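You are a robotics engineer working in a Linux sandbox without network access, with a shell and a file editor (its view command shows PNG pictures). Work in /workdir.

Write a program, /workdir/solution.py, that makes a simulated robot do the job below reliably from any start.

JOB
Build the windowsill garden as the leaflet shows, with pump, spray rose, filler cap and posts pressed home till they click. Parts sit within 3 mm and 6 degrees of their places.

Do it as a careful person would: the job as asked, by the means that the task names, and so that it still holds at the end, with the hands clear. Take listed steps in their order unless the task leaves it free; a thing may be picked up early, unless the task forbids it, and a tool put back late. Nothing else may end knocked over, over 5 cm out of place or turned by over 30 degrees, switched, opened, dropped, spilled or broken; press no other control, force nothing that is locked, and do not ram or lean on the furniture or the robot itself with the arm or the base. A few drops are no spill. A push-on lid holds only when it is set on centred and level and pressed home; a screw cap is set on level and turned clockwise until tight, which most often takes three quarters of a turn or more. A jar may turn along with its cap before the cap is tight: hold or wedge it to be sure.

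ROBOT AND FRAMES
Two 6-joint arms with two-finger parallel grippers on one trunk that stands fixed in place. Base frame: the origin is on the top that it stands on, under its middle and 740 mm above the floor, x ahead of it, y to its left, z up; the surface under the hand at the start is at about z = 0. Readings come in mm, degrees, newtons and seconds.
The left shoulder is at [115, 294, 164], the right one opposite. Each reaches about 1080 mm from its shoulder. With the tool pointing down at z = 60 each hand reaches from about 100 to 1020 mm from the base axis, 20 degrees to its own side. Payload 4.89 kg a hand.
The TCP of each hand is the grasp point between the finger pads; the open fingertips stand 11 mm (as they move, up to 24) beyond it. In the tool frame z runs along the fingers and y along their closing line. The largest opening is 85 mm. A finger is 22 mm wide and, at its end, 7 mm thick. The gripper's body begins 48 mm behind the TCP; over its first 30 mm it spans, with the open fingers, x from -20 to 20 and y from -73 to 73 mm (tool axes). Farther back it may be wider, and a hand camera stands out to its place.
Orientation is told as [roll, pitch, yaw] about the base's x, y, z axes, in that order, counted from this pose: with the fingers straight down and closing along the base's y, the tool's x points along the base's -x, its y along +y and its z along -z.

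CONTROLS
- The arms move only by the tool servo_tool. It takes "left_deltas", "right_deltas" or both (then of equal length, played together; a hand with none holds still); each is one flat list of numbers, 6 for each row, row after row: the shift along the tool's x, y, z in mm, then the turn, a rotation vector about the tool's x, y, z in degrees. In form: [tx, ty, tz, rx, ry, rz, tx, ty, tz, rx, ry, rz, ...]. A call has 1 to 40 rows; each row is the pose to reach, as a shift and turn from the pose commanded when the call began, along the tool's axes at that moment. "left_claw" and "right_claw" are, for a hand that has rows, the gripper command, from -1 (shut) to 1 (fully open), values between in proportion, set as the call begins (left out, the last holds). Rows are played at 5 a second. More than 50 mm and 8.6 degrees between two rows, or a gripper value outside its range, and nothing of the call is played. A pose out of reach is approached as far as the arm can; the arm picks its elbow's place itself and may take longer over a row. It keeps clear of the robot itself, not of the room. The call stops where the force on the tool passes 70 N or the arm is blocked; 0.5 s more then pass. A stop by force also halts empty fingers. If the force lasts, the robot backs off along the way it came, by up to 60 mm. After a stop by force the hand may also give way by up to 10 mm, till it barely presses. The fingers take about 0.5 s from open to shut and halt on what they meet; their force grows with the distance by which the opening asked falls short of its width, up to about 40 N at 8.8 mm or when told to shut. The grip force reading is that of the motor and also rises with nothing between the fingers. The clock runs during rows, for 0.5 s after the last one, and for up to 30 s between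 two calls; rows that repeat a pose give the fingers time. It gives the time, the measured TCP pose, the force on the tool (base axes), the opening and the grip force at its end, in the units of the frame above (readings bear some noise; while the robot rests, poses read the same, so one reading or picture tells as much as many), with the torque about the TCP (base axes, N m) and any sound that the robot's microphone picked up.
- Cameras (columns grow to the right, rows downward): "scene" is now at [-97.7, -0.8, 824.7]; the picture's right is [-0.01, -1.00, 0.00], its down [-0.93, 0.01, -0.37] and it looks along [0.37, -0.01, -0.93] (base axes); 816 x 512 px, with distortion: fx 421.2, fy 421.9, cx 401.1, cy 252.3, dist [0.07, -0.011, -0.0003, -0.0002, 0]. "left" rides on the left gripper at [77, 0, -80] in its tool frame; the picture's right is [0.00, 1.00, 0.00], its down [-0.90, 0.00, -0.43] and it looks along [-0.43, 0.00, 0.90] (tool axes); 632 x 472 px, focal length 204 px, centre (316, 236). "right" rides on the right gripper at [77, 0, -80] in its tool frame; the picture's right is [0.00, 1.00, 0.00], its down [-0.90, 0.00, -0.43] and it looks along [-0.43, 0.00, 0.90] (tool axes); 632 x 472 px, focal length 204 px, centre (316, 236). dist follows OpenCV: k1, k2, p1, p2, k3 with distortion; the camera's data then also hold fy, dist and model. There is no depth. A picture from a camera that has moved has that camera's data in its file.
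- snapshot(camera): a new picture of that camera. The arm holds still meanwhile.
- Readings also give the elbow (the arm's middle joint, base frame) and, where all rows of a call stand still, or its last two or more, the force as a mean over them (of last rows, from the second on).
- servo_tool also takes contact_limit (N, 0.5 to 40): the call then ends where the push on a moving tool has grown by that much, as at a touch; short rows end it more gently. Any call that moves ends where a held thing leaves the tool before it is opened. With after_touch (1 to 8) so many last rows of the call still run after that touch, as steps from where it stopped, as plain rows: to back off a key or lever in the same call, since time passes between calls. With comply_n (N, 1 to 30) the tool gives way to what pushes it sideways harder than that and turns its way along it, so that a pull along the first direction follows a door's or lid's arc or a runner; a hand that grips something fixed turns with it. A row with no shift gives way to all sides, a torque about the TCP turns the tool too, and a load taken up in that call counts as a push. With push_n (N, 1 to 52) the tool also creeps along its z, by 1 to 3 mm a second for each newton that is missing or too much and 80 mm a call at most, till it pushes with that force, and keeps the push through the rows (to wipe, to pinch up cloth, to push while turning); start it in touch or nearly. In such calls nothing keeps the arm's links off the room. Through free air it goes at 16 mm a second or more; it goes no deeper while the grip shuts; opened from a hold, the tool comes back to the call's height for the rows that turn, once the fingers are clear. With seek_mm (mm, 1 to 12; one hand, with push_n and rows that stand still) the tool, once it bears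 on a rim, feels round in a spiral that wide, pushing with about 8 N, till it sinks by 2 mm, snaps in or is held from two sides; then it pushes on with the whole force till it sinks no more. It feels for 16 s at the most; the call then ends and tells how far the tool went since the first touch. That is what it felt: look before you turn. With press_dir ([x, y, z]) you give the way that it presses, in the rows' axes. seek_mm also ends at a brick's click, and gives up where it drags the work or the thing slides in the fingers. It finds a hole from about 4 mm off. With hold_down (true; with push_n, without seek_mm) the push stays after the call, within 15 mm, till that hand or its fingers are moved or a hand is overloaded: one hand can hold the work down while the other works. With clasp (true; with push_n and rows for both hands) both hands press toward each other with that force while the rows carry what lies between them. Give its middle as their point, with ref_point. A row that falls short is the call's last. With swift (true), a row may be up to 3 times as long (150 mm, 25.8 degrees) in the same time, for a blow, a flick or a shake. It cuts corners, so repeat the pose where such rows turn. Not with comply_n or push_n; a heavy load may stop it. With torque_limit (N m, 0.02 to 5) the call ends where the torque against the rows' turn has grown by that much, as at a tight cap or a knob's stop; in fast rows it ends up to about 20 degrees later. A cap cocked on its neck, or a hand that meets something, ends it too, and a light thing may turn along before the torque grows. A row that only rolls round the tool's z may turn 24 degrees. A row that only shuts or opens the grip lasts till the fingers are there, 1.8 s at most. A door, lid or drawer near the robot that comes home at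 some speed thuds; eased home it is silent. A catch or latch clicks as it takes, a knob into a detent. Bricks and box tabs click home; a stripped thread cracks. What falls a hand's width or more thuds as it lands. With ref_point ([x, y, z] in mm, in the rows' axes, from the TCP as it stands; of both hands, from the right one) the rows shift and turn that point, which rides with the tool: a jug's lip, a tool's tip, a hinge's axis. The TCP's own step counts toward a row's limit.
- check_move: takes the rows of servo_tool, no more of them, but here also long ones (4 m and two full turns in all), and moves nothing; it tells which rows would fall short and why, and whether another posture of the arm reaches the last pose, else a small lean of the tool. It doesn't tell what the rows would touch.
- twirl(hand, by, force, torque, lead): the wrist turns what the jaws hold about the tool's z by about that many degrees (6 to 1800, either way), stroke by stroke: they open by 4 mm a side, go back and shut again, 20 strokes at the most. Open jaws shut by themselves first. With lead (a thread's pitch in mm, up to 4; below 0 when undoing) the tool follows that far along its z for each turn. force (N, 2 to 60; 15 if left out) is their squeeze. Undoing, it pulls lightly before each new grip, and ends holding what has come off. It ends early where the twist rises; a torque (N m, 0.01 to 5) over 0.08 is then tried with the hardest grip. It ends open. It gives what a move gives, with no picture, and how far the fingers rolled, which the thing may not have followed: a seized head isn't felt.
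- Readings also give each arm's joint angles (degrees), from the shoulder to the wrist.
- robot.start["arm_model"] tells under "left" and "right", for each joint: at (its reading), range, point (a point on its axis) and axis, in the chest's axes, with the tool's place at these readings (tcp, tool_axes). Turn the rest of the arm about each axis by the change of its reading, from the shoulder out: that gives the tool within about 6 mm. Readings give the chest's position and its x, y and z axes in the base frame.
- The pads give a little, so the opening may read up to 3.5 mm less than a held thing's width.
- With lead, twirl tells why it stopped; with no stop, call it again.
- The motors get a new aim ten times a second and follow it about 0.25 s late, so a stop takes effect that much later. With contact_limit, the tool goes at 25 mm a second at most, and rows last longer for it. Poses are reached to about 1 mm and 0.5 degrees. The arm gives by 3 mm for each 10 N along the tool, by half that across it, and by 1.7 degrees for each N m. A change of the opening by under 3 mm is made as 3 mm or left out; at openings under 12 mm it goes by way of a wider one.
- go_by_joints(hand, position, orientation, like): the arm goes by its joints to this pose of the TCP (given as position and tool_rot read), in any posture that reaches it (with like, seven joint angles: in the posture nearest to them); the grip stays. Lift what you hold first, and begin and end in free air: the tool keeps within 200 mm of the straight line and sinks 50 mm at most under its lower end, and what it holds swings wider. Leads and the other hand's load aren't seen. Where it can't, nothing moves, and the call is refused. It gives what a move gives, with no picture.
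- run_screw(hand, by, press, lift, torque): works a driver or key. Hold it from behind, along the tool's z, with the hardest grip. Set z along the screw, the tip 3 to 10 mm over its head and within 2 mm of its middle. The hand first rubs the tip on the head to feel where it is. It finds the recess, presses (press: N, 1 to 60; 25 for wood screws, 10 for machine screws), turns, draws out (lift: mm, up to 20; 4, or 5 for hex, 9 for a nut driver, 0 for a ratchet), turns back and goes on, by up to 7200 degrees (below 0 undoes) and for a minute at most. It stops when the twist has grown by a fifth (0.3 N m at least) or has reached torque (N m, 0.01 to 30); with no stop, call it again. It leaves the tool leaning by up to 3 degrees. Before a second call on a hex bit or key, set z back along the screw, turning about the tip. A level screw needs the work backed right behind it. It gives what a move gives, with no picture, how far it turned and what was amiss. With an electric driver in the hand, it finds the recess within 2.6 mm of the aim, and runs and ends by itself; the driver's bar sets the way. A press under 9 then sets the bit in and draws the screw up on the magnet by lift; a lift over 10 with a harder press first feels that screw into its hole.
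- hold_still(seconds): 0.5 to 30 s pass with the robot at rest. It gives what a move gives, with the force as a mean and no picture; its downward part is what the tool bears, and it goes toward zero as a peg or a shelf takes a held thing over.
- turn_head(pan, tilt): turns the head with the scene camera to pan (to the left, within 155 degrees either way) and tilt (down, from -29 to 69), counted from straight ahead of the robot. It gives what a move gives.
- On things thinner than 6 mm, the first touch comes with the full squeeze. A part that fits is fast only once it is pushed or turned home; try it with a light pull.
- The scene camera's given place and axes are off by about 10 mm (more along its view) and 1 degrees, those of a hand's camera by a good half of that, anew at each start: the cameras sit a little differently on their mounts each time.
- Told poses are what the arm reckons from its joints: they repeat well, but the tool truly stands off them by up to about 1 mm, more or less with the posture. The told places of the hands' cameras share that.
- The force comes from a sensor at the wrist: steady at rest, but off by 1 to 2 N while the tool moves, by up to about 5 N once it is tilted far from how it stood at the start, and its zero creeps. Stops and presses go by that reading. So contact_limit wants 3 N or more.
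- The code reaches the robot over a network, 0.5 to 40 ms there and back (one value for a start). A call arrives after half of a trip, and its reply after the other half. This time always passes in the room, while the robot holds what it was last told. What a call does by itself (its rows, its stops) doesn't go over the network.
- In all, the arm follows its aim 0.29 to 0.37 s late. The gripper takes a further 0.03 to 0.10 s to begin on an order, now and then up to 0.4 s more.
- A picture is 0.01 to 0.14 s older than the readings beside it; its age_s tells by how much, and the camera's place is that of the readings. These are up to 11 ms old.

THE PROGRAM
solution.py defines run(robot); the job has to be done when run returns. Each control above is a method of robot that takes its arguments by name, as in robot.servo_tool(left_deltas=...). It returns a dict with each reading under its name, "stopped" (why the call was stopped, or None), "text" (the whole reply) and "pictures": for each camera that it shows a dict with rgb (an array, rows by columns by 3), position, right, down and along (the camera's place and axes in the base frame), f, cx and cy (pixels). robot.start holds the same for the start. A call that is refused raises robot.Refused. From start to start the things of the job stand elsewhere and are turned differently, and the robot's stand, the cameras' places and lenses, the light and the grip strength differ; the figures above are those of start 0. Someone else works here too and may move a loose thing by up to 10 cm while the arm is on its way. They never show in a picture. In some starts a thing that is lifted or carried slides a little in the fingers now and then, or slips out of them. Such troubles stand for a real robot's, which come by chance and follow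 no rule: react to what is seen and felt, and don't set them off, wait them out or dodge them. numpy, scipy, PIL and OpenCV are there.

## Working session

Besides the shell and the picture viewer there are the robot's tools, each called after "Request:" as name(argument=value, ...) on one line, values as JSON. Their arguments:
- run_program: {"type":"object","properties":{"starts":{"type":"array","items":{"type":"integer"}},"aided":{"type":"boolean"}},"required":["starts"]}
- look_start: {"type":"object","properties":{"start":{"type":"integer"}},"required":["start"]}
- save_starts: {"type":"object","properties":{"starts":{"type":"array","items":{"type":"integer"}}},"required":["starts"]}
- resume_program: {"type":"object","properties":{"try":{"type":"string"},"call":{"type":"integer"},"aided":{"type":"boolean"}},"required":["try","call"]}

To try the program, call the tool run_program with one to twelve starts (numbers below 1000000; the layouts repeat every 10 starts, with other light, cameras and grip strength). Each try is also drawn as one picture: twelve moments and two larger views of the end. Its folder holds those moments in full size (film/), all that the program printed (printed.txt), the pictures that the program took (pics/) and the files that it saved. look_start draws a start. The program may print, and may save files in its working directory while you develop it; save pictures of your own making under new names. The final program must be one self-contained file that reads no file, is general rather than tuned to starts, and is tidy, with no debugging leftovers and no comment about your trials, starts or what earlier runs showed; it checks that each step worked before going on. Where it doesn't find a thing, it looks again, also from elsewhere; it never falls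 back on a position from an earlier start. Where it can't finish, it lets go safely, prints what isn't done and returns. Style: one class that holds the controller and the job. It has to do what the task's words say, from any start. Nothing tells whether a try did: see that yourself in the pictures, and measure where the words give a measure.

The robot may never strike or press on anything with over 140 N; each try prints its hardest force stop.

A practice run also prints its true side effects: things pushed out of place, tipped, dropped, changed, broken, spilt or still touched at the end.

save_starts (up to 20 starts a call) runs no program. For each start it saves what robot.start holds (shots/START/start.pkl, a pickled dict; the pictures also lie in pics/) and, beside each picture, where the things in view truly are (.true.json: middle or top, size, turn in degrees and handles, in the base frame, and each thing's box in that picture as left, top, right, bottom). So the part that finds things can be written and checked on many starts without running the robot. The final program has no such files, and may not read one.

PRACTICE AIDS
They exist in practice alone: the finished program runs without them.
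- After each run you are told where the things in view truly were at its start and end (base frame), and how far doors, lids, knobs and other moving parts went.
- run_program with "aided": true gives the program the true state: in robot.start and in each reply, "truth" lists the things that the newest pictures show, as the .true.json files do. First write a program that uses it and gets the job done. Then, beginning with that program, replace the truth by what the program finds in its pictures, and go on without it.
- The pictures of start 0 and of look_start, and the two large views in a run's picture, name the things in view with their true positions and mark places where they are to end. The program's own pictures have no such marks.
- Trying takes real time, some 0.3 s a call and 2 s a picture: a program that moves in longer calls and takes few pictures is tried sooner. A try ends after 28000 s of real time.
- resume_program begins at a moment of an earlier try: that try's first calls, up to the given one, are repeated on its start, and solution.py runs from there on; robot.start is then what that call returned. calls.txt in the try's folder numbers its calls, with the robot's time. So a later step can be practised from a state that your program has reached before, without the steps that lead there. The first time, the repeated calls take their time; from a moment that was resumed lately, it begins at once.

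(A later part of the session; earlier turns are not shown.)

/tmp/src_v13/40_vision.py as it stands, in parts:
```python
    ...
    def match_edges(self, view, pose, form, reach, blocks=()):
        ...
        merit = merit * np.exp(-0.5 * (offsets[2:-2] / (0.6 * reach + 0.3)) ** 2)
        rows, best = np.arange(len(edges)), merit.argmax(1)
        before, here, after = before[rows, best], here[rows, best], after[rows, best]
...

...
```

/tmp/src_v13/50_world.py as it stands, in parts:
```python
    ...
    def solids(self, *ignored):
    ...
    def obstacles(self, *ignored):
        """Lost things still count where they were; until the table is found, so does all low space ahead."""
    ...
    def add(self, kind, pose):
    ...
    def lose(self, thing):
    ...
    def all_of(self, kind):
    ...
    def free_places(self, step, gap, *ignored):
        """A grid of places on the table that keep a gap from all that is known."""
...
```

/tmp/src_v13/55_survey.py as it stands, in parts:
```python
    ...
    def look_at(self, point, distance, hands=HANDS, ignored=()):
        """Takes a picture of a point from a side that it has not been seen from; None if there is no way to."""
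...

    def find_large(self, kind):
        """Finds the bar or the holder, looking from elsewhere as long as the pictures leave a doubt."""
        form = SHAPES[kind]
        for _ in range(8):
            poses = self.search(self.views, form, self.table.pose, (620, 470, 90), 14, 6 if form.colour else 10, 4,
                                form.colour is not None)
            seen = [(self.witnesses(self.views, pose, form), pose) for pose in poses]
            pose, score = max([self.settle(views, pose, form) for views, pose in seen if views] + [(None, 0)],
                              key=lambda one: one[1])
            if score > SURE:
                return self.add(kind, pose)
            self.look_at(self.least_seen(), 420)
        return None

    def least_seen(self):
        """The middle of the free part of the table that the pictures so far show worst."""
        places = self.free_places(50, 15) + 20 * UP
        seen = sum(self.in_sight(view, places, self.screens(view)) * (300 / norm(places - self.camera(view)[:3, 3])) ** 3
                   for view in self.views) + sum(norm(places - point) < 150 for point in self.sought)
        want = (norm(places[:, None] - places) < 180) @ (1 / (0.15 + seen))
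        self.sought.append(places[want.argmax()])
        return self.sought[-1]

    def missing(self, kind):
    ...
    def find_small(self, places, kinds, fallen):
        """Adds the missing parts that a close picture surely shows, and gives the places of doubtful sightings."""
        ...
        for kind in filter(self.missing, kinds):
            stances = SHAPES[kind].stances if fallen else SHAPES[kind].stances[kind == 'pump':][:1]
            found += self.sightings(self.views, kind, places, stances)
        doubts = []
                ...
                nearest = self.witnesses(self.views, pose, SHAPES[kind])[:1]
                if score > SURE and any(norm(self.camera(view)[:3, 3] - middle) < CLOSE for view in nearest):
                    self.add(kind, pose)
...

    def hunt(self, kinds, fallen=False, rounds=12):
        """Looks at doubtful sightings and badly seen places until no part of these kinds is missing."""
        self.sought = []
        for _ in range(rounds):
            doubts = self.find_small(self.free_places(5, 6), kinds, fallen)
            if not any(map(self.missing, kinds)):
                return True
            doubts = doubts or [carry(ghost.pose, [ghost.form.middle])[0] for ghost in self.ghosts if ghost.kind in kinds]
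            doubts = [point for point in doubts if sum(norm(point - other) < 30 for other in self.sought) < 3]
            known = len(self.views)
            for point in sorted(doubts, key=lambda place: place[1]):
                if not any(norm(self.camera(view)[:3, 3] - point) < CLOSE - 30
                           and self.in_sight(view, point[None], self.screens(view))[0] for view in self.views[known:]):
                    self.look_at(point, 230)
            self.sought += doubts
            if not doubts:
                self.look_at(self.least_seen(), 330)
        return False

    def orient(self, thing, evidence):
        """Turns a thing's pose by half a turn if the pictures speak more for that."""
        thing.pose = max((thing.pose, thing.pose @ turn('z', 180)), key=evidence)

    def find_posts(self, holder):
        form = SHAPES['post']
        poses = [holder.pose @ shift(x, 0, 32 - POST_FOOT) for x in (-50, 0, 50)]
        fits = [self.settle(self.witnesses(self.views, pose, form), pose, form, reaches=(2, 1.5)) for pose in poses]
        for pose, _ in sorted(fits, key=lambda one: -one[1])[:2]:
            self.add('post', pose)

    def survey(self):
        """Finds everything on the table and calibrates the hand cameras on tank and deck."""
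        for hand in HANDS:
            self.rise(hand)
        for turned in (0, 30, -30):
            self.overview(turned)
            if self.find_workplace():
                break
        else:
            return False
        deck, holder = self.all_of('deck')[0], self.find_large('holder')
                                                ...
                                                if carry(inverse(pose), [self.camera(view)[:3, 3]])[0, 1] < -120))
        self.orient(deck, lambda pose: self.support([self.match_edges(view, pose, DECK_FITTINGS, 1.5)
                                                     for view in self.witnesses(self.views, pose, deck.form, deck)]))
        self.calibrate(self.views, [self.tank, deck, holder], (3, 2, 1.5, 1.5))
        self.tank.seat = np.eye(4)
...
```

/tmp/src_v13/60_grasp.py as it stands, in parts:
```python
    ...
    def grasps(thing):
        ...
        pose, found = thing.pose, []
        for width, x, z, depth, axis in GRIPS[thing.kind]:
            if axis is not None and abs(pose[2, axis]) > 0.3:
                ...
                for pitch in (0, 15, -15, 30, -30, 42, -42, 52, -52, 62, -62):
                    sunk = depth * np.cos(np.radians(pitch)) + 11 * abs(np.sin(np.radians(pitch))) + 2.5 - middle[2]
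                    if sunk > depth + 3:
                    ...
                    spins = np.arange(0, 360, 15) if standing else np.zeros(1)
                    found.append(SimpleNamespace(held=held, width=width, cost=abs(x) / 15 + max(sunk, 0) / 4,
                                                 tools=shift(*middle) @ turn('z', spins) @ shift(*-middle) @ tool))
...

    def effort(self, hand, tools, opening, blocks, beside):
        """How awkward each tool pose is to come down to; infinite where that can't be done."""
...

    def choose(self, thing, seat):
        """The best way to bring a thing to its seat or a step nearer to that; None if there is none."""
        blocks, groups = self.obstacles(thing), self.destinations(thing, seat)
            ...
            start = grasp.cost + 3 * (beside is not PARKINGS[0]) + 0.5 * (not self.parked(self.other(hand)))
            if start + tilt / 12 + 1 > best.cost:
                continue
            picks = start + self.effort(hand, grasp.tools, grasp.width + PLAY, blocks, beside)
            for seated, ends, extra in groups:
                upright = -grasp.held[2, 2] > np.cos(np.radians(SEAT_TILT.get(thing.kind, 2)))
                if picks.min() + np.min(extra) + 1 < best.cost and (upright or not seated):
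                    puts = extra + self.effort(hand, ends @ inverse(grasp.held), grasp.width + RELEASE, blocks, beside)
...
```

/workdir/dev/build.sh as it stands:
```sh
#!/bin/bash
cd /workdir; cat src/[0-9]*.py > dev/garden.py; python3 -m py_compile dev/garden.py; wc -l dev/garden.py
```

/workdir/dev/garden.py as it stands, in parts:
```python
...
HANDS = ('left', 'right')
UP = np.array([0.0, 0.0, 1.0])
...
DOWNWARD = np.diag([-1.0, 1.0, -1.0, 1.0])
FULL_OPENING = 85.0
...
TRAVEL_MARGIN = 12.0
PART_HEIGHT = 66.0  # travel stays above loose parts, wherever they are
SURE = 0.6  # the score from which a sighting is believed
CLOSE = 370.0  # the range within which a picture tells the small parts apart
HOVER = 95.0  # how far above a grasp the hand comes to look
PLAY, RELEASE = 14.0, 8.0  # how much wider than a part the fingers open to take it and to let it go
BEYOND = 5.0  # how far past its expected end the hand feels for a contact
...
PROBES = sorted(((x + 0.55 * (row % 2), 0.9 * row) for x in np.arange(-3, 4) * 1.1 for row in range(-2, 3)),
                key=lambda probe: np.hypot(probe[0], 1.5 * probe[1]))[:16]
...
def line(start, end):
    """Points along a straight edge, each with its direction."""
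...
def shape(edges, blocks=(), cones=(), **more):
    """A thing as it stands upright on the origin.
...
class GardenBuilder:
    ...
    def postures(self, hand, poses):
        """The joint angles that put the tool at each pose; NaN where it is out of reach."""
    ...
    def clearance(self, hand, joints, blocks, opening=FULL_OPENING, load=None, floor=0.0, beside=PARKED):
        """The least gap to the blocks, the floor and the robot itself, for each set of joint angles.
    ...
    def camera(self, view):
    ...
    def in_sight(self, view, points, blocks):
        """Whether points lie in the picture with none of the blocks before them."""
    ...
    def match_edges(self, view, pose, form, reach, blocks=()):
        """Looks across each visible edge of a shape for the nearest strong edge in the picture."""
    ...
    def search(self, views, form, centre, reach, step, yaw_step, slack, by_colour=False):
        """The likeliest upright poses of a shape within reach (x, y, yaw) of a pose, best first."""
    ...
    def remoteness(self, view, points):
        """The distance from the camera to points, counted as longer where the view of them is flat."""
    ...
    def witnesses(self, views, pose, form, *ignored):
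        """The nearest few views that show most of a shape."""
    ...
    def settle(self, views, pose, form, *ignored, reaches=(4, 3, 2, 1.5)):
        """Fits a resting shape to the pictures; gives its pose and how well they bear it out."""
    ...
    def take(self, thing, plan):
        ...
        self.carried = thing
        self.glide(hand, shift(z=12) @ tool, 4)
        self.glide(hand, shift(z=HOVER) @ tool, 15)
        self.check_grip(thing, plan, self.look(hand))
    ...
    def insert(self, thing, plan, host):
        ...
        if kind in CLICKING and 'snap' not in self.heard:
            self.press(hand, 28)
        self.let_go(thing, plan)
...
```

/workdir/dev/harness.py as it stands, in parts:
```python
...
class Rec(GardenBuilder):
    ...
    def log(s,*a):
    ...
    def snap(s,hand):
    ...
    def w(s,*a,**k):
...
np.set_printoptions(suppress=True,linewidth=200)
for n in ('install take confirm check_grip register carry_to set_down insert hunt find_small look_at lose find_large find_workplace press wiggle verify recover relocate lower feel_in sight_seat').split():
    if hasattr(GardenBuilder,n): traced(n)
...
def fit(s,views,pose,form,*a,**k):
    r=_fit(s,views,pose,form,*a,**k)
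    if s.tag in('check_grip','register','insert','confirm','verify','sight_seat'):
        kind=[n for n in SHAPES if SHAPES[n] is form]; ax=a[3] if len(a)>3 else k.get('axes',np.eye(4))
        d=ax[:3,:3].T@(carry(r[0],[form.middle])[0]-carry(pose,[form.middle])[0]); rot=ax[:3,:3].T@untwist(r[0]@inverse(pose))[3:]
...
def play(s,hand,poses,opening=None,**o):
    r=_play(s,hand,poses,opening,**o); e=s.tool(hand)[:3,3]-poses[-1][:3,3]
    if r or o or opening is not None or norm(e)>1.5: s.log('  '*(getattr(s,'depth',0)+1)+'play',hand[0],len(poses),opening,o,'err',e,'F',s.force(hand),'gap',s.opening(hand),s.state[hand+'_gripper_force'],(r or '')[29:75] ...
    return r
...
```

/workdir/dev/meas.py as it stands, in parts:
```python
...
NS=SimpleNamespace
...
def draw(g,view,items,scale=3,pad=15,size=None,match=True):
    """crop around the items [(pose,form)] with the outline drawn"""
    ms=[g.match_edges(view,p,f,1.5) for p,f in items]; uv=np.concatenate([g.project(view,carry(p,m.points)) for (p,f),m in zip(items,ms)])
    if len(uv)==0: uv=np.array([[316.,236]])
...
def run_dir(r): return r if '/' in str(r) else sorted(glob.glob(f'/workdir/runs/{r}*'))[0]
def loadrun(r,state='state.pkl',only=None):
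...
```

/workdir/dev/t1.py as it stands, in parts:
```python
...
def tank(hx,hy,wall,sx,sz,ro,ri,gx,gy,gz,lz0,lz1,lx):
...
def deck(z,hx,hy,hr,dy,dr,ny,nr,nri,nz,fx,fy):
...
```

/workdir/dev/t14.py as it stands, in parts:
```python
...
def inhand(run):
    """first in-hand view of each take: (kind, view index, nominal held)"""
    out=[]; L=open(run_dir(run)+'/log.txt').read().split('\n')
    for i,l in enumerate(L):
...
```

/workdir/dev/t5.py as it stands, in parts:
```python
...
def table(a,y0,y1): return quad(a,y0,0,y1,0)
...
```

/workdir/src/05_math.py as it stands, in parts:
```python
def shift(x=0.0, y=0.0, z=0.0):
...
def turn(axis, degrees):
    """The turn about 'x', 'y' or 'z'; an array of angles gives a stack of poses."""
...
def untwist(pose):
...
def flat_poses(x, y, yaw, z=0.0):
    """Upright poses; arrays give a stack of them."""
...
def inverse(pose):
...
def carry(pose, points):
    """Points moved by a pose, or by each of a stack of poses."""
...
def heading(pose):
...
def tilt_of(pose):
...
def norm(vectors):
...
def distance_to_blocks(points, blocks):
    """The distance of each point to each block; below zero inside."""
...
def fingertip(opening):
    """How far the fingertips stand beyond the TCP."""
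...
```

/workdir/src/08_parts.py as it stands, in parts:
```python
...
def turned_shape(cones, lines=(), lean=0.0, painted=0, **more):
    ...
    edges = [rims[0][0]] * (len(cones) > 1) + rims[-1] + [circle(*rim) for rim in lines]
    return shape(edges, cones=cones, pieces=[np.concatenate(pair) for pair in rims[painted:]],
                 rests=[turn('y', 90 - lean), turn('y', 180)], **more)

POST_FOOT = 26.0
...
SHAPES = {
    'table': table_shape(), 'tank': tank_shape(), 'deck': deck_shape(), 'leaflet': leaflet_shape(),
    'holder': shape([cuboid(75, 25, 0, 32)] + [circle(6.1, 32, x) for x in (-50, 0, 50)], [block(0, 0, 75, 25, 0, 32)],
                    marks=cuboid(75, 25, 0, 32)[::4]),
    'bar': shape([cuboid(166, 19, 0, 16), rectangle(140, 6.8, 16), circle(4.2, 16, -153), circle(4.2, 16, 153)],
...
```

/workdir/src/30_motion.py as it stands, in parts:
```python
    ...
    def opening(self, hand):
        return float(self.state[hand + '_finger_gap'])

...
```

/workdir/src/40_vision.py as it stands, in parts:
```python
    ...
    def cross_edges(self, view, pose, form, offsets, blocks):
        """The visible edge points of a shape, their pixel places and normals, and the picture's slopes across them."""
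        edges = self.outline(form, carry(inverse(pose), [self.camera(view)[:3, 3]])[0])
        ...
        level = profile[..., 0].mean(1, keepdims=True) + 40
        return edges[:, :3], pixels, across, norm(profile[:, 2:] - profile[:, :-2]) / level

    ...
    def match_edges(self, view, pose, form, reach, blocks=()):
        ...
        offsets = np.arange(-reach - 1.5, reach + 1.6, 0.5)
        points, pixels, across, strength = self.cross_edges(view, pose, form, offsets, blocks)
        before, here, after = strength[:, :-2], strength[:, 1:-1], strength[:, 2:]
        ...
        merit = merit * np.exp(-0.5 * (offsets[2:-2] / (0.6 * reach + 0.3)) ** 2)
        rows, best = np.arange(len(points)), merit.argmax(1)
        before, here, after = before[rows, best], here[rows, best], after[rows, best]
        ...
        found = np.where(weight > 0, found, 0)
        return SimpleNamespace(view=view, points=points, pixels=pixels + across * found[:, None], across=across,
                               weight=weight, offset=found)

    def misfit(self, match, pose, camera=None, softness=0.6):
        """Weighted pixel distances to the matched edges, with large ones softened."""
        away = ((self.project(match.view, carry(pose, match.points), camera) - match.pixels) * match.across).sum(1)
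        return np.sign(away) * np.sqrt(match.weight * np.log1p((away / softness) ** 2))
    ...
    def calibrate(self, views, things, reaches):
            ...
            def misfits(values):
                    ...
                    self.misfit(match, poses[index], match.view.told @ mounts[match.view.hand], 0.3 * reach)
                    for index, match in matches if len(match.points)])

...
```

```bash
cd /workdir && python3 - <<'E'
def sub(path,old,new,count=1):
    s=open(path).read(); assert old in s,(path,old[:60]); open(path,'w').write(s.replace(old,new,count))
# ---- world
s=open('src/50_world.py').read()
s=s.rstrip('\n')+'''

    def landing_places(self):
        """A fine grid of places where a part that has fallen may lie: on the table, or on or in a large part."""
        places = [self.free_places(5, 6)]
        for thing in self.things:
            if thing.kind in LANDINGS:
                half_x, half_y, level = LANDINGS[thing.kind]
                grid = carry(thing.pose, list(product(range(-half_x, half_x + 1, 5), range(-half_y, half_y + 1, 5), [level])))
                blocks = self.solids()
                places.append(grid[distance_to_blocks(grid + 20 * UP, blocks).min(1) > 6])
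        return np.concatenate(places[:1] + places[1 + (self.base() is not self.tank):])

    def base(self):
        """The large part of the garden that is best seen from above."""
        return next((deck for deck in self.all_of('deck') if deck.seat is not None), self.tank)

    def move_garden(self, pose):
        """Takes a new pose of the garden's base, for all that is seated."""
        change = pose @ inverse(self.base().pose)
        for thing in self.things:
            if thing.seat is not None:
                thing.pose = change @ thing.pose

'''
s=s.replace('''        places = [self.free_places(5, 6)]
        for thing in self.things:
            if thing.kind in LANDINGS:
                half_x, half_y, level = LANDINGS[thing.kind]
                grid = carry(thing.pose, list(product(range(-half_x, half_x + 1, 5), range(-half_y, half_y + 1, 5), [level])))
                blocks = self.solids()
                places.append(grid[distance_to_blocks(grid + 20 * UP, blocks).min(1) > 6])
        return np.concatenate(places[:1] + places[1 + (self.base() is not self.tank):])
''','''        places = [self.free_places(5, 6)]
        for thing in self.all_of('deck') + [self.tank] * (self.base() is self.tank):
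            level = thing.form.blocks[0, 7]
            grid = carry(thing.pose, list(product(range(-135, 136, 5), range(-65, 66, 5), [level])))
            places.append(grid[distance_to_blocks(grid + 8 * UP, self.solids()).min(1) > 6])
        return np.concatenate(places)
''').replace("on the table, or on or in a large part.","on the table, on the deck or in the open tank.")
open('src/50_world.py','w').write(s)
# ---- survey
s=open('src/55_survey.py').read()
a=s.index("    def find_large(self"); b=s.index("    def least_seen(self")
s=s[:a]+'''    def find_large(self, kind):
        """Finds a long thing that lies on the table, looking from elsewhere as long as the pictures leave a doubt."""
        form, self.sought = SHAPES[kind], []
        for _ in range(8):
            poses = self.search(self.views, form, self.table.pose, (620, 470, 90), 14, 6 if form.colour else 10, 4,
                                form.colour is not None)
            poses = [pose @ turn('z', flip) @ form.stances[-1] for pose in poses for flip in (0, 180)[:len(form.stances)]]
            seen = [(self.witnesses(self.views, pose, form), pose) for pose in poses]
            pose, score = max([self.settle(views, pose, form, reaches=(6, 4, 3, 2, 1.5)) for views, pose in seen if views]
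                              + [(None, 0)], key=lambda one: one[1])
            if score > SURE + 0.1:
                return self.add(kind, pose)
            middle = carry(pose, [form.middle])[0] if score > 0.45 else None
            if middle is None or any(norm(middle - other) < 100 for other in self.sought):
                middle = self.least_seen()
            self.sought.append(middle)
            self.look_at(middle, 350)
        return None

'''+s[b:]
s=s.replace('''        self.sought.append(places[want.argmax()])
        return self.sought[-1]
''','''        return places[want.argmax()]
''')
a=s.index("    def hunt(self"); b=s.index("    def survey(self")
s=s[:a]+'''    def hunt(self, kinds, fallen=False, rounds=12):
        """Looks at doubtful sightings and badly seen places until no part of these kinds is missing."""
        self.sought = []
        for _ in range(rounds):
            doubts = self.find_small(self.landing_places() if fallen else self.free_places(5, 6), kinds, fallen)
            if not any(map(self.missing, kinds)):
                break
            doubts += [carry(ghost.pose, [ghost.form.middle])[0] for ghost in self.ghosts if ghost.kind in kinds]
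            doubts = [point for point in doubts if sum(norm(point - other) < 30 for other in self.sought) < 2]
            known = len(self.views)
            for point in sorted(doubts, key=lambda place: place[1]):
                if not any(self.remoteness(view, point) < CLOSE - 30
                           and self.in_sight(view, point[None], self.screens(view))[0] for view in self.views[known:]):
                    self.look_at(point, 230)
            self.sought += doubts or [self.least_seen()]
            if not doubts:
                self.look_at(self.sought[-1], 330)

    def orient(self, thing, evidence):
        """Turns a thing's pose by half a turn if the pictures speak more for that."""
        thing.pose = max((thing.pose, thing.pose @ turn('z', 180)), key=evidence)

    def orient_deck(self, deck):
        views = self.witnesses(self.views, deck.pose, deck.form, deck)
        self.orient(deck, lambda pose: self.support([self.match_edges(view, pose, DECK_FITTINGS, 1.5) for view in views]))

    def find_posts(self, holder, least=0.0):
        """Adds the missing posts that stand in the holder."""
        form = SHAPES['post']
        poses = [holder.pose @ shift(x, 0, 32 - POST_FOOT) for x in (-50, 0, 50)]
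        fits = [self.settle(views, pose, form, reaches=(2, 1.5)) for pose in poses
                for views in [self.witnesses(self.views, pose, form)] if views]
        for pose, score in sorted(fits, key=lambda one: -one[1]):
            if self.missing('post') and score > least and all(norm(pose - post.pose).max() > 20 for post in self.all_of('post')):
                self.add('post', pose)

    def seek(self, kind):
        """Looks for what is missing of a kind, first where it last was."""
        if kind in SMALL_PARTS:
            return self.hunt([kind], True)
        for ghost in self.ghosts:
            for _ in range(2 * (ghost.kind == kind)):
                self.look_at(carry(ghost.pose, [ghost.form.middle])[0], 300)
        if kind == 'post':
            for holder in self.all_of('holder'):
                views = self.witnesses(self.views, holder.pose, holder.form, holder)
                if views and not self.confirm(holder, views, SURE + 0.1):
                    for post in self.all_of('post'):
                        if post.seat is None and tilt_of(post.pose) < 8:
                            self.lose(post)
            holder = self.find_large('holder') if self.missing('holder') else self.all_of('holder')[0]
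            if holder:
                self.find_posts(holder, SURE - 0.08)
        if self.missing(kind) and self.find_large(kind) and kind == 'deck':
            self.look_at(self.things[-1].pose[:3, 3] + 15 * UP, 220, ignored=self.things[-1:])
            self.orient_deck(self.things[-1])

    def seek_garden(self):
        """Finds the garden again, should it have been moved."""
        base, self.views = self.base(), []
        seated = [thing for thing in self.things if thing.seat is not None]
        for _ in range(3):
            self.look_at(base.pose[:3, 3] + 50 * UP, 380, ignored=seated)
        poses = self.search(self.views, base.form, base.pose, (130, 130, 48), 12, 6, 4)
        pose, support = max((self.fit(self.views, pose, base.form, (6, 6, 0, 0, 0, 4), (6, 4, 3, 2, 1.5), seated)
                             for pose in poses), key=lambda one: one[1])
        if support > 0.5:
            self.move_garden(pose)

'''+s[b:]
s=s.replace('''        self.orient(deck, lambda pose: self.support([self.match_edges(view, pose, DECK_FITTINGS, 1.5)
                                                     for view in self.witnesses(self.views, pose, deck.form, deck)]))
''','''        self.orient_deck(deck)
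''')
s=s.replace('''            stances = SHAPES[kind].stances if fallen else SHAPES[kind].stances[kind == 'pump':][:1]
''','''            stances = SHAPES[kind].stances if fallen else SHAPES[kind].stances[kind == 'pump':][:1]
''')
s=s.replace("any(norm(self.camera(view)[:3, 3] - middle) < CLOSE for view in nearest)","any(self.remoteness(view, middle) < CLOSE for view in nearest)")
open('src/55_survey.py','w').write(s)
# ---- dome has no upside-down stance; upright is preferred
sub('src/08_parts.py',"""    return shape(edges, cones=cones, pieces=[np.concatenate(pair) for pair in rims[painted:]],
                 rests=[turn('y', 90 - lean), turn('y', 180)], **more)""","""    return shape(edges, cones=cones, pieces=[np.concatenate(pair) for pair in rims[painted:]],
                 rests=[turn('y', 90 - lean)] + [turn('y', 180)] * ('colour' in more), **more)""")
# ---- grasps
sub('src/60_grasp.py',"        for width, x, z, depth, axis in GRIPS[thing.kind]:","        ground = carry(pose, thing.form.skin)[:, 2].min()\n        for rank, (width, x, z, depth, axis) in enumerate(GRIPS[thing.kind]):")
sub('src/60_grasp.py',"+ 2.5 - middle[2]","+ 2.5 + ground - middle[2]")
sub('src/60_grasp.py',"cost=abs(x) / 15 + max(sunk, 0) / 4","cost=1.2 * rank + max(sunk, 0) / 4")
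sub('src/60_grasp.py','''    def choose(self, thing, seat):
        """The best way to bring a thing to its seat or a step nearer to that; None if there is none."""''','''    def choose(self, thing, seat, variety):
        """The best way to bring a thing to its seat or a step nearer to that; None if there is none.

        variety blurs the costs, so that a way that has failed is not chosen again and again.
        """''')
sub('src/60_grasp.py',"            if start + tilt / 12 + 1 > best.cost:","            start += self.random.uniform(0, variety)\n            if start + tilt / 12 + 1 > best.cost:")
sub('src/60_grasp.py',"            for seated, ends, extra in groups:\n","            picks += self.random.uniform(0, variety, len(picks))\n            for seated, ends, extra in groups:\n                extra = extra + self.random.uniform(0, variety, len(ends))\n")
sub('src/60_grasp.py',"picks.min() + np.min(extra) + 1","picks.min() + extra.min() + 1")
E
cat > src/70_handle.py <<'E'

    # ------------------------------------------------------------------ taking and placing

    def look(self, hand):
        """A picture for the work at hand; older ones are dropped, as things may have moved since."""
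        self.views = self.views[-2:]
        return self.snap(hand)

    def confirm(self, thing, views, least=SURE - 0.1):
        """Fits a loose thing to fresh pictures, and counts it as lost if they don't show it."""
        pose, score = self.settle(views, thing.pose, thing.form, thing)
        if score < least:
            self.lose(thing)
            return False
        thing.pose = pose
        return True

    def check_around(self, view, target):
        """Makes sure of the small parts near a place, and looks for those that have gone missing."""
        for thing in list(self.things):
            if (thing.kind in SMALL_PARTS and thing.seat is None and thing is not self.carried
                    and 1 < norm(thing.pose[:2, 3] - target[:2]) < 150 and self.witnesses([view], thing.pose, thing.form, thing)):
                self.confirm(thing, [view])
        if self.ghosts:
            places = self.free_places(5, 6)
            self.find_small(places[norm(places[:, :2] - target[:2]) < 220], SMALL_PARTS, False)

    def take(self, thing, plan):
        """Grips and lifts a thing; False if it is not where the plan has it."""
        hand, opening, to_tool = plan.hand, plan.width + PLAY, inverse(thing.pose) @ plan.tool
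        if not (self.park(self.other(hand), plan.beside) and self.travel(hand, shift(z=HOVER) @ plan.tool)):
            return False
        self.set_opening(hand, opening)
        self.views = []
        above = self.look(hand)
        self.check_around(above, thing.pose[:3, 3])
        if not self.confirm(thing, [above]):
            return False
        tool = thing.pose @ to_tool
        if np.isinf(self.effort(hand, tool[None], opening, self.obstacles(thing), plan.beside)[0]):
            return False
        self.glide(hand, shift(z=HOVER - 10) @ tool)
        if self.glide(hand, tool, 5, contact_limit=4) or not self.confirm(thing, [above, self.look(hand)]):
            self.glide(hand, shift(z=HOVER) @ tool)
            return False
        plan.tool = thing.pose @ to_tool
        self.glide(hand, plan.tool, 2)
        self.set_opening(hand, plan.width - SQUEEZE.get(thing.kind, 10))
        self.carried = thing
        self.glide(hand, shift(z=12) @ plan.tool, 4)
        self.glide(hand, shift(z=HOVER) @ plan.tool, 15)
        self.check_grip(thing, plan, self.look(hand))
        return True

    def check_grip(self, thing, plan, view):
        """Measures how a part sits in the fingers, between which it may have sunk and swung."""
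        if self.state[plan.hand + '_gripper_force'] < 3 or self.opening(plan.hand) < plan.width - 6:
            raise InterruptedError('the hand is empty')
        expected, screens = view.tool @ plan.held, self.screens(view, thing)
        x, y, z = carry(view.tool, [[0, 0, fingertip(plan.width) - 6]])[0]
        pads = flat_poses(x, y, np.degrees(np.arctan2(-view.tool[0, 1], view.tool[1, 1])), z)
        firm, support = self.fit([view], expected, thing.form, (0.6, 0.3, 0, 0, 0, 0.4), (3, 1.5), [thing], pads)
        swings = np.arange(-4, 5) * 250 / np.ptp(thing.form.skin, axis=0).max()
        guesses = [pads @ shift(z=-sunk) @ turn('y', swing) @ inverse(pads) @ expected
                   for sunk in range(0, 13, 3) for swing in swings[np.abs(swings) < 17]]
        guesses.sort(key=lambda pose: -self.support([self.match_edges(view, pose, thing.form, 1.5, screens)]))
        slid, better = max((self.fit([view], pose, thing.form, (0.3, 0.3, 2, 0, 2, 0.4), (3, 2, 1.5), [thing], pads)
                            for pose in guesses[:3]), key=lambda one: one[1])
        moved = norm(carry(slid, thing.form.skin) - carry(firm, thing.form.skin)).max()
        thing.pose = slid if moved > 2 and better > support + 0.08 else firm
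        plan.held = inverse(view.tool) @ thing.pose

    def register(self, view):
        """Fits the garden so far to a picture, so that it stands where this arm reckons it from here."""
        base = self.base()
        pose, support = self.fit([view], base.pose, base.form, (2, 2, 1, 0, 0, 1), (4, 2.5, 1.5), [base])
        if support > 0.45:
            self.move_garden(pose)
        return support > 0.45

    def line_up(self, thing, plan, host, seat):
        """The tool pose that puts a held part in its seat, by a fresh picture of both; None if the garden has moved."""
        view = self.look(plan.hand)
        self.check_grip(thing, plan, view)
        if not self.register(view):
            return None
        form, local = SimpleNamespace(**vars(host.form)), inverse(host.seat) @ seat
        form.edges = form.edges[norm(form.edges[:, :2] - local[:2, 3]) < 30]
        plan.end = self.fit([view], host.pose, form, (0.7, 0.7, 0, 0, 0, 0), (3, 1.5), [host])[0] @ local
        return plan.end @ inverse(plan.held)

    def carry_to(self, thing, plan):
        """Brings a held thing over the place it is to go."""
        load = np.c_[carry(plan.held, thing.form.skin), np.full(len(thing.form.skin), 2.0)]
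        hovers = np.array([shift(z=height) @ plan.end @ inverse(plan.held) for height in range(25, 200, 5)])
        joints = self.postures(plan.hand, hovers)
        hovers, joints = hovers[np.isfinite(joints).all(1)], joints[np.isfinite(joints).all(1)]
        if not len(hovers):
            return False
        gaps = self.clearance(plan.hand, joints, self.obstacles(), plan.width, load, PART_HEIGHT, plan.beside)
        return self.travel(plan.hand, hovers[np.minimum(gaps, TRAVEL_MARGIN + 2).argmax()], load)

    def lower(self, hand, tool, rim):
        """Lowers the hand toward a pose, slowly at the height of a rim and at the end; tells how high it bears."""
        start = (self.aim[hand] - tool)[2, 3]
        heights = np.r_[start:rim + 4:-4.0, rim + 3:rim - 3:-1.0, rim - 3:3:-3.0, min(3, rim - 3):-BEYOND:-1.0]
        self.glide(hand, shift(z=start) @ tool, 3)
        self.play(hand, [shift(z=height) @ tool for height in heights[heights <= start]], contact_limit=4)
        if self.state['stopped'] and self.load(hand)[2] < 2.5:
            self.glide(hand, shift(z=-2.2) @ self.aim[hand], 1.5)
        return (self.tool(hand) - tool)[2, 3]

    def press(self, hand, force):
        """Pushes down in short steps till something snaps in, that force is reached or the work gives way."""
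        level = self.tool(hand)[2, 3]
        for _ in range(20):
            if 'snap' in self.heard or 'click' in self.heard:
                return True
            if self.load(hand)[2] > force or self.tool(hand)[2, 3] < level - 8 or self.state['stopped'] and _:
                break
            self.glide(hand, shift(z=-2) @ self.aim[hand], 1.1)
        return False

    def let_go(self, thing, plan):
        hand = plan.hand
        self.glide(hand, shift(z=max((self.tool(hand) - self.aim[hand])[2, 3] - 0.5, 0)) @ self.aim[hand], 3)
        thing.pose, self.carried = self.tool(hand) @ plan.held, None
        self.set_opening(hand, plan.width + RELEASE)
        self.glide(hand, shift(z=20) @ self.aim[hand], 7)
        self.glide(hand, shift(z=HOVER - 35) @ self.aim[hand])

    def set_down(self, thing, plan, anyway=False):
        """Sets a held thing down for a new grip, unless something is seen to be in the way."""
        view = self.look(plan.hand)
        self.check_around(view, plan.end[:3, 3])
        self.check_grip(thing, plan, view)
        tool = plan.end @ inverse(plan.held)
        if anyway or distance_to_blocks(carry(plan.end, thing.form.skin), self.solids(thing)).min() > 15:
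            self.lower(plan.hand, tool, 8)
            self.let_go(thing, plan)
            thing.pose = shift(*(thing.pose - plan.end)[:2, 3]) @ plan.end

    def put_back(self, thing, plan):
        """Returns a held thing to where it was taken from."""
        self.glide(plan.hand, shift(z=ENTRY[thing.kind][0] + 20) @ self.aim[plan.hand], 8)
        plan.end = plan.start
        if self.carry_to(thing, plan):
            self.set_down(thing, plan, True)

    def press_home(self, hand, thing):
        """Presses on the top of a seated part with the fingers shut; tells whether it snapped in."""
        top = carry(thing.pose, [thing.form.blocks[:, 7].max() * UP])[0]
        tools = shift(*top) @ turn('z', heading(self.aim[hand]) + np.arange(0, 360, 15)) @ DOWNWARD @ shift(z=-fingertip(0))
        costs = self.effort(hand, tools, 0, self.obstacles(thing), self.joints(self.other(hand)))
        tool = tools[(costs + norm(tools[:, :3, 0] - self.aim[hand][:3, 0])).argmin()]
        self.set_opening(hand, 0)
        if np.isinf(costs.min()) or not self.travel(hand, shift(z=70) @ tool):
            return False
        before = thing.pose
        self.register(self.look(hand))
        tool = thing.pose @ inverse(before) @ tool
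        snapped = self.lower(hand, tool, 5) < 9 and self.press(hand, 52)
        self.glide(hand, shift(z=10) @ tool, 5)
        self.glide(hand, shift(z=70) @ tool)
        return snapped

    def verify(self, hand, thing, height):
        """Whether a picture shows a part down in its seat; it was let go that much higher."""
        view = self.look(hand)
        self.register(view)
        fits = [self.fit([view], shift(z=z) @ thing.pose, thing.form, (0.7, 0.7, 0.5, 0, 0, 0), (2.5, 1.5), [thing])
                for z in np.arange(0, max(height, 1), 4)]
        pose, support = max(fits, key=lambda one: one[1])
        if support > fits[0][1] + 0.1:
            thing.pose = pose
            return False
        thing.pose = fits[0][0]
        return True

    def insert(self, thing, plan, host):
        """Lines a held part up with its seat and lowers it in; where it lands on a rim, it is tried a little aside."""
        hand, seat, (entry, slack) = plan.hand, inverse(self.tank.pose) @ plan.end, ENTRY[thing.kind]
        self.heard = ''
        for index, (x, y) in enumerate(PROBES[:1] * 2 + PROBES):
            tool = self.line_up(thing, plan, host, seat)
            if tool is None:
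                self.put_back(thing, plan)
                self.seek_garden()
                return False
            if index < 2:
                self.glide(hand, shift(z=entry + (25, 7)[index]) @ tool, 5, contact_limit=5)
                continue
            height = self.lower(hand, shift(*(x * tool[:3, 0] + y * tool[:3, 1])[:2]) @ tool, entry)
            if height < slack:
                break
            self.glide(hand, shift(z=max(entry - height, 0) + 6) @ self.tool(hand), 4)
        else:
            return False
        snapped = thing.kind in CLICKING and self.press(hand, 28)
        self.let_go(thing, plan)
        thing.seat, thing.pose = seat, plan.end
        if not (snapped or self.press_home(hand, thing) if thing.kind in CLICKING else self.verify(hand, thing, height)):
            thing.seat = None
        return thing.seat is not None

    def recover(self, hand):
        """After a part has left the fingers: counts it as lost below the hand, and lifts the hand clear."""
        thing, self.carried = self.carried, None
        thing.pose = shift(*self.tool(hand)[:2, 3]) @ turn('z', heading(thing.pose))
        self.lose(thing)
        self.glide(hand, shift(z=max(170 - self.tool(hand)[2, 3], 30)) @ self.aim[hand])
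        self.set_opening(hand, FULL_OPENING)
        self.views = []

    def options(self, kind, seat, variety):
        """Plans, each with its thing, that take a part toward its seat or else move a neighbour out of its way."""
        loose = [thing for thing in self.all_of(kind) if thing.seat is None]
        plans = [(self.choose(thing, seat, variety), thing) for thing in loose]
        if not any(plan for plan, _ in plans) and not self.missing(kind):
            plans = [(self.choose(other, None, variety), other) for other in self.things
                     if other.kind in SMALL_PARTS and other.seat is None
                     and any(0 < norm(other.pose[:2, 3] - thing.pose[:2, 3]) < 110 for thing in loose)]
        return [(plan, thing) for plan, thing in plans if plan]

    def install(self, kind, host_kind, place):
        """One step of the leaflet; tells whether it was done."""
        failures = 0
        for _ in range(14):
            seat = self.tank.pose @ shift(*place)
            host = min((thing for thing in self.all_of(host_kind) if thing.seat is not None),
                       key=lambda thing: norm(thing.pose[:3, 3] - seat[:3, 3]))
            options = self.options(kind, seat, failures)
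            if not options:
                if not self.missing(kind) or failures > 8:
                    return False
                self.seek(kind)
                failures += 3 * self.missing(kind)
                continue
            plan, thing = min(options, key=lambda option: option[0].cost)
            try:
                if self.take(thing, plan) and self.carry_to(thing, plan):
                    if not plan.seated:
                        self.set_down(thing, plan)
                    elif self.insert(thing, plan, host):
                        return True
                    failures += plan.seated
                else:
                    failures += 1
                if self.carried:
                    self.put_back(thing, plan)
            except InterruptedError:
                self.recover(plan.hand)
            if self.carried:
                return False
        return False

    def build(self):
        """Does the job, draws the hands back and prints what is left undone."""
        steps = list(STEPS)
        try:
            if self.survey():
                while steps and self.install(*steps[0]):
                    del steps[0]
            for hand in HANDS:
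                self.park(hand)
        except self.robot.Refused as refusal:
            print('The robot refused a move:', refusal)
        print('Not done: ' + ', '.join(step[0] for step in steps) if steps else 'The garden is built.')
E
python3 - <<'E'
def sub(path,old,new,count=1):
    s=open(path).read(); assert old in s,(path,old[:60]); open(path,'w').write(s.replace(old,new,count))
p='/workdir/src/70_handle.py'
sub(p,"        plan.tool = thing.pose @ to_tool\n        self.glide(hand, plan.tool, 2)","        plan.start, tool = thing.pose, thing.pose @ to_tool\n        self.glide(hand, tool, 2)")
sub(p,"shift(z=12) @ plan.tool, 4)\n        self.glide(hand, shift(z=HOVER) @ plan.tool, 15)","shift(z=12) @ tool, 4)\n        self.glide(hand, shift(z=HOVER) @ tool, 15)")
sub(p,'''        level = self.tool(hand)[2, 3]
        for _ in range(20):
            if 'snap' in self.heard or 'click' in self.heard:
                return True
            if self.load(hand)[2] > force or self.tool(hand)[2, 3] < level - 8 or self.state['stopped'] and _:
                break
            self.glide(hand, shift(z=-2) @ self.aim[hand], 1.1)
        return False
''','''        for _ in range(20):
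            if self.snapped() or self.load(hand)[2] > force or self.tool(hand)[2, 3] < lowest:
                break
            if self.glide(hand, shift(z=-2) @ self.aim[hand], 1.1):
                break
        return self.snapped()

    def snapped(self):
        return 'snap' in self.heard or 'click' in self.heard
''')
sub(p,'''    def press(self, hand, force):
        """Pushes down in short steps till something snaps in, that force is reached or the work gives way."""''','''    def press(self, hand, force, lowest):
        """Pushes down in short steps till something snaps in, or that force or height is reached."""''')
sub(p,"self.press(hand, 52)","self.press(hand, 52, tool[2, 3] - 5)")
sub(p,"self.press(hand, 28)","self.press(hand, 28, tool[2, 3] - 2.5)")
h='/workdir/dev/harness.py'
sub(h,"press wiggle verify recover relocate lower feel_in sight_seat","press press_home verify recover seek seek_garden put_back lower line_up")
sub(h,"('check_grip','register','insert','confirm','verify','sight_seat')","('check_grip','register','insert','confirm','verify','line_up','seek_garden')")
sub(h,"ax=a[3] if len(a)>3 else k.get('axes',np.eye(4))","ax=a[3] if len(a)>3 else np.eye(4)")
E
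dev/build.sh
cat > dev/t19.py <<'E'
from meas import *
from t14 import inhand
import re,time
# replay check_grip on all in-hand views; compare with the truth
for run in sys.argv[1:]:
    g,V=loadrun(run); L=open(run_dir(run)+'/log.txt').read(); H=inhand(run); t0=time.time(); n=0
    used=[int(x) for x in re.findall(r'check_grip <.* v(\d+) ->',L)]
    for kind,i,held in H:
        if kind=='post': held=held@shift(z=-8)
        pre=V[i-1]; W=[w for w in GRIPS[kind]]; width=min((w[0] for w in W),key=lambda w:abs(w-V[i].opening))
        f=SHAPES[kind]; p0=min((p for k,p in V[i].things if k==kind),key=lambda p:norm(p[:2,3]-pre.tool[:2,3]))
        if kind=='post': p0=p0@shift(z=-8)
        plan=NS(hand=V[i].hand,held=inverse(shift(*(V[i].tool-pre.tool)[:2,3])@pre.tool)@p0,width=width); first=plan.held; out=[]; j=i
        while j in used and (j==i or j not in [h[1] for h in H]):
            v=V[j]; g.mount=v.mount; g.things=[NS(kind=k,pose=p,form=SHAPES[k],seat=None) for k,p in v.things]; thing=min(g.all_of(kind),key=lambda t:norm(t.pose[:3,3]-(p0 if j==i else last)[:3,3])); 
            g.state=dict(g.state); g.state[v.hand+'_gripper_force']=30; g.state[v.hand+'_finger_gap']=v.opening
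            before=v.tool@plan.held; g.check_grip(thing,plan,v); n+=1; last=thing.pose
            c=carry(thing.pose,[(f.skin.max(0)+f.skin.min(0))/2])[0]; d=untwist(thing.pose@inverse(before)); dz=(carry(thing.pose,[f.middle])-carry(before,[f.middle]))[0,2]
            T=[t for t in v.truth or [] if t['name'].split()[-1]==kind and norm(np.array(t['centre'])-c)<25]
            out.append((f'SLID{dz:.1f}/{norm(d[3:]):.1f}' if abs(dz)>0.01 else '')+(str((v.tool[:3,:3].T@(c-T[0]['centre'])).round(1)[::2]) if T and (j==i or abs(dz)>0.01 or j+1 not in used) else '.')); j+=1
        print(kind[:4],re.sub(' +',' ',''.join(out)),end='; ')
    print(f'\n{(time.time()-t0)/n:.2f}s each')
E
cd dev; OMP_NUM_THREADS=1 python3 t19.py 013_start13 013_start0 013_start5
```

```text
1623 dev/garden.py
pump SLID1.8/0.5[ 0.7 -1.1].[-0.6 0.6]; pump [-1. 1.3]SLID-4.9/2.5[-1.9 1.5].[-2.1 1.4]; 
0.12s each
pump [-1.9 1.3]SLID-0.8/4.3[-2.6 2.6][-2.1 2.5]; pump [-1. -0.5]SLID-1.6/3.9[-0.4 0.9].[-1.2 1.2]; rose ...[-1.6 2.4]; deck [ 0.4 -2.6]..[ 0.2 -2.8]; cap SLID-0.5/4.9....; dips [-0.2 1.1]..[0. 1.8]; bask [0.4 0.7]..[-0.2 0.2]; bask [-1.3 0.8]..[-1.1 1.3]; bask SLID1.2/2.9[0.7 0.2]..[-0.1 -0. ]; bask SLID0.4/3.0[-0. 0.1]..[ 0.2 -0.6]; pod [-0. 5.8]SLID1.8/0.9[1.7 3.7].[2. 4.4]; pod [0.5 5.3]..[0.1 5.7]; pod [0.5 6. ]..SLID1.9/0.8[0.5 4. ]; pod [0.3 4.8]..[1.9 5.1]; dome SLID-1.8/0.6[-2.1 2.1]..[-2.7 1.8]; dome [-0.6 1.6]..[-1.4 1.5]; dome SLID0.9/1.6[-1.4 0.8]..SLID-1.1/0.9[-1.7 1.4]; dome [ 1. -0.4]..[ 0.9 -0.3]; post ...SLID-12.3/0.9.; post ....; bar [0.2 1.4]..[-0.5 1.5]; 
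0.15s each
pump SLID-1.2/3.1[-1. 1.].[-1.8 0.8]; pump [-2.6 1.7]SLID-1.1/2.6[-2.7 2.9][-2.6 3. ]; pump SLID-2.0/6.8[-0.6 2.1]..[-0.2 2.2]; rose [-1.5 1.6]..[-1.1 2.3]; deck SLID1.5/0.4[ 0.4 -3. ]..[-0.5 -3.5]; cap [ 0.2 -0.1]..[-0.4 0.3]; dips [-1.1 0.9]..[-0.7 1.2]; bask [0.2 0.2]..[0.1 0.4]; bask [-0.9 0.2]..[0.2 0.1]; bask [-0. 0.1]..[0.4 0.3]; bask [-0.2 0.3]..[0.2 0. ]; pod [-0.2 5.7]..[0.5 6.1]; pod [0.2 5.9]..SLID1.3/5.5[2.7 4.9]; pod [0.7 5.3].SLID3.2/1.2[1.2 2.9][1.4 2.2]; pod [1.5 6.1].[1.9 6.1]; pod [0. 6.6]..[0.3 6.1]; dome SLID-0.6/1.8[-0.6 1.2]..[-0.7 0.3]; dome [-1.5 0.5]..[-0.8 -0.5]; dome [-1.5 -0.2].[-0.4 -0.8]; dome [-0.7 -0. ].[-1.3 -0.1]; dome [-1.8 0.8].[-0.9 1. ]; dome [-0.9 0.3].[-1. 0.7]; 
0.15s each
```

```bash
cd /workdir && python3 - <<'E'
def sub(path,old,new,count=1):
    s=open(path).read(); assert old in s,(path,old[:60]); open(path,'w').write(s.replace(old,new,count))
v='src/40_vision.py'
sub(v,"return edges[:, :3], pixels, across, norm(","return edges, pixels, across, norm(")
sub(v,"The visible edge points of a shape,","The visible edges of a shape,")
sub(v,"        points, pixels, across, strength = self.cross_edges","        edges, pixels, across, strength = self.cross_edges")
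sub(v,"np.arange(len(points)), merit","np.arange(len(edges)), merit")
sub(v,"SimpleNamespace(view=view, points=points, pixels=pixels + across * found[:, None], across=across,","SimpleNamespace(view=view, edges=edges, pixels=pixels + across * found[:, None], across=across,")
sub(v,"carry(pose, match.points), camera)","carry(pose, match.edges[:, :3]), camera)")
sub(v,"if len(match.points)])","if len(match.edges)])")
sub(v,'''    def misfit(self''','''    def trace(self, view, thing):
        """A shape made of those edges of a thing that a picture shows, each set just where it is seen."""
        match = self.match_edges(view, thing.pose, thing.form, 2, self.screens(view, thing))
        camera = inverse(thing.pose) @ self.camera(view)
        depth = (match.edges[:, :3] - camera[:3, 3]) @ camera[:3, 2]
        match.edges[:, :3] += (match.across * (match.offset * depth)[:, None] / view.focal) @ camera[:3, :2].T
        return SimpleNamespace(edges=match.edges[match.weight > 0.4], cones=(), hollow=True)

    def misfit(self''')
p='src/70_handle.py'
s=open(p).read(); a=s.index("    def check_grip(self"); b=s.index("    def register(self")
s=s[:a]+'''    def note_grip(self, thing, plan, view):
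        """Measures how a part sits in the fingers that have just closed on it, and keeps how it looks there."""
        spread = 0.6, 0.3, 0, 0, 0, 0.4
        thing.pose = self.fit([view], view.tool @ plan.held, thing.form, spread, (3, 1.5), [thing], self.pads(view))[0]
        plan.held, plan.seen = inverse(view.tool) @ thing.pose, self.trace(view, thing)

    @staticmethod
    def pads(view):
        """The level frame between the fingertips whose y is their closing line."""
        x, y, z = carry(view.tool, [[0, 0, fingertip(view.opening) - 6]])[0]
        return flat_poses(x, y, np.degrees(np.arctan2(-view.tool[0, 1], view.tool[1, 1])), z)

    def check_grip(self, thing, plan, view):
        """Makes sure that a part is still held, and measures how far it has sunk or swung between the fingers."""
        if self.state[plan.hand + '_gripper_force'] < 3 or self.opening(plan.hand) < plan.width - 6:
            raise InterruptedError('the hand is empty')
        thing.pose, pads, screens = view.tool @ plan.held, self.pads(view), self.screens(view, thing)

        def support(pose):
            return self.support([self.match_edges(view, pose, plan.seen, 1.5, screens)])

        swings = np.arange(-5, 6) * 250 / np.ptp(thing.form.skin, axis=0).max()
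        guesses = [pads @ shift(z=-sunk) @ turn('y', swing) @ inverse(pads) @ thing.pose
                   for sunk in range(0, 15, 2) for swing in swings[np.abs(swings) < 17]]
        slid, better = max((self.fit([view], pose, plan.seen, (0.3, 0.2, 2, 0, 2, 0.3), (3, 2, 1.5), [thing], pads)
                            for pose in sorted(guesses, key=support)[-3:]), key=lambda one: one[1])
        if better > support(thing.pose) + 0.12:
            thing.pose, plan.held = slid, inverse(view.tool) @ slid

'''+s[b:]
s=s.replace('''        self.carried = thing
        self.glide(hand, shift(z=12) @ tool, 4)
        self.glide(hand, shift(z=HOVER) @ tool, 15)
        self.check_grip(thing, plan, self.look(hand))
''','''        self.note_grip(thing, plan, self.look(hand))
        self.carried = thing
        self.glide(hand, shift(z=12) @ tool, 4)
        self.glide(hand, shift(z=HOVER) @ tool, 15)
''')
open(p,'w').write(s)
sub('dev/meas.py',"carry(p,m.points))","carry(p,m.edges[:,:3]))")
E
dev/build.sh
cat > dev/t19.py <<'E'
from meas import *
from t14 import inhand
import re,time
for run in sys.argv[1:]:
    g,V=loadrun(run); L=open(run_dir(run)+'/log.txt').read(); H=inhand(run); t0=time.time(); n=0
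    used=[int(x) for x in re.findall(r'check_grip <.* v(\d+) ->',L)]
    for kind,i,held in H:
        pre=V[i-1]; width=min((w[0] for w in GRIPS[kind]),key=lambda w:abs(w-V[i].opening))
        f=SHAPES[kind]; p0=min((p for k,p in V[i].things if k==kind),key=lambda p:norm(p[:2,3]-pre.tool[:2,3]))
        if kind=='post': p0=p0@shift(z=-8)
        plan=NS(hand=V[i].hand,held=inverse(shift(*(V[i].tool-pre.tool)[:2,3])@pre.tool)@p0,width=width); out=[]; j=i
        while j in used and (j==i or j not in [h[1] for h in H]):
            v=V[j]; g.mount=v.mount; g.things=[NS(kind=k,pose=p,form=SHAPES[k],seat=None) for k,p in v.things]; thing=min(g.all_of(kind),key=lambda t:norm(t.pose[:3,3]-(p0 if j==i else last)[:3,3])); 
            g.state=dict(g.state); g.state[v.hand+'_gripper_force']=30; g.state[v.hand+'_finger_gap']=v.opening
            before=v.tool@plan.held
            if j==i: g.note_grip(thing,plan,v); out.append(f'n{len(plan.seen.edges)}')
            else:
                g.check_grip(thing,plan,v); n+=1; d=untwist(thing.pose@inverse(before)); dm=g.pads(v)[:3,:3].T@(carry(thing.pose,[f.middle])-carry(before,[f.middle]))[0]
                sup=[g.support([g.match_edges(v,p,plan.seen,1.5,g.screens(v,thing))]) for p in(before,thing.pose)]
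                out.append(f'{sup[0]*100:.0f}'+(f'>{sup[1]*100:.0f}SLID{dm[0]:.1f},{dm[2]:.1f}/{norm(d[3:]):.1f}' if norm(dm)>0.01 else ''))
            last=thing.pose; j+=1
        print(kind[:4],*out,end='; ')
    print(f'\n{(time.time()-t0)/n:.2f}s each')
E
cd dev; OMP_NUM_THREADS=1 python3 t19.py 013_start13 013_start0 013_start5
```

```text
1642 dev/garden.py
pump n54 77 79; pump n64 25>70SLID0.4,-4.3/1.3 55 57; 
0.10s each
pump n61 69 66; pump n64 69 56 60; rose n37 71 63 63; deck n178 84 89 84; cap n35 65>77SLID-0.4,1.5/4.8 70 72; dips n60 77 66>81SLID0.0,0.4/0.3 80; bask n102 81 85 81; bask n113 75 75 75; bask n113 70 80 63>78SLID0.4,0.5/0.3; bask n110 69 71 71; pod n61 80 77 78; pod n59 81 88 86; pod n62 70>83SLID-0.3,1.1/0.4 80 78; pod n57 82 75 65>83SLID-0.7,-0.3/1.1; dome n59 73 72 76; dome n64 74 77 68; dome n65 62 69 65; dome n65 61 61>74SLID0.4,0.3/0.0 74; post n74 67 67 70; post n79 56>80SLID-0.6,-3.9/4.4 66 71; bar n78 80 88 72>89SLID-0.0,0.2/0.0; 
0.15s each
pump n45 69 72; pump n63 65 58; pump n58 66 62 55; rose n36 58 60 52; deck n167 81 78 74; cap n33 82 82 81; dips n59 80 80 78; bask n109 67 72 67; bask n116 62>76SLID-0.6,-0.3/0.5 73 72; bask n111 74 68 67; bask n113 68 64 60; pod n60 71 70 70; pod n60 61>82SLID-0.5,0.2/1.4 73 68; pod n60 69 62>83SLID-0.7,1.3/1.9 76; pod n54 75 81; pod n60 68 73 69; dome n59 64 64 58; dome n63 57 64 55; dome n35 58 61; dome n67 64 69; dome n66 66 64; dome n41 73 64; 
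0.13s each
```

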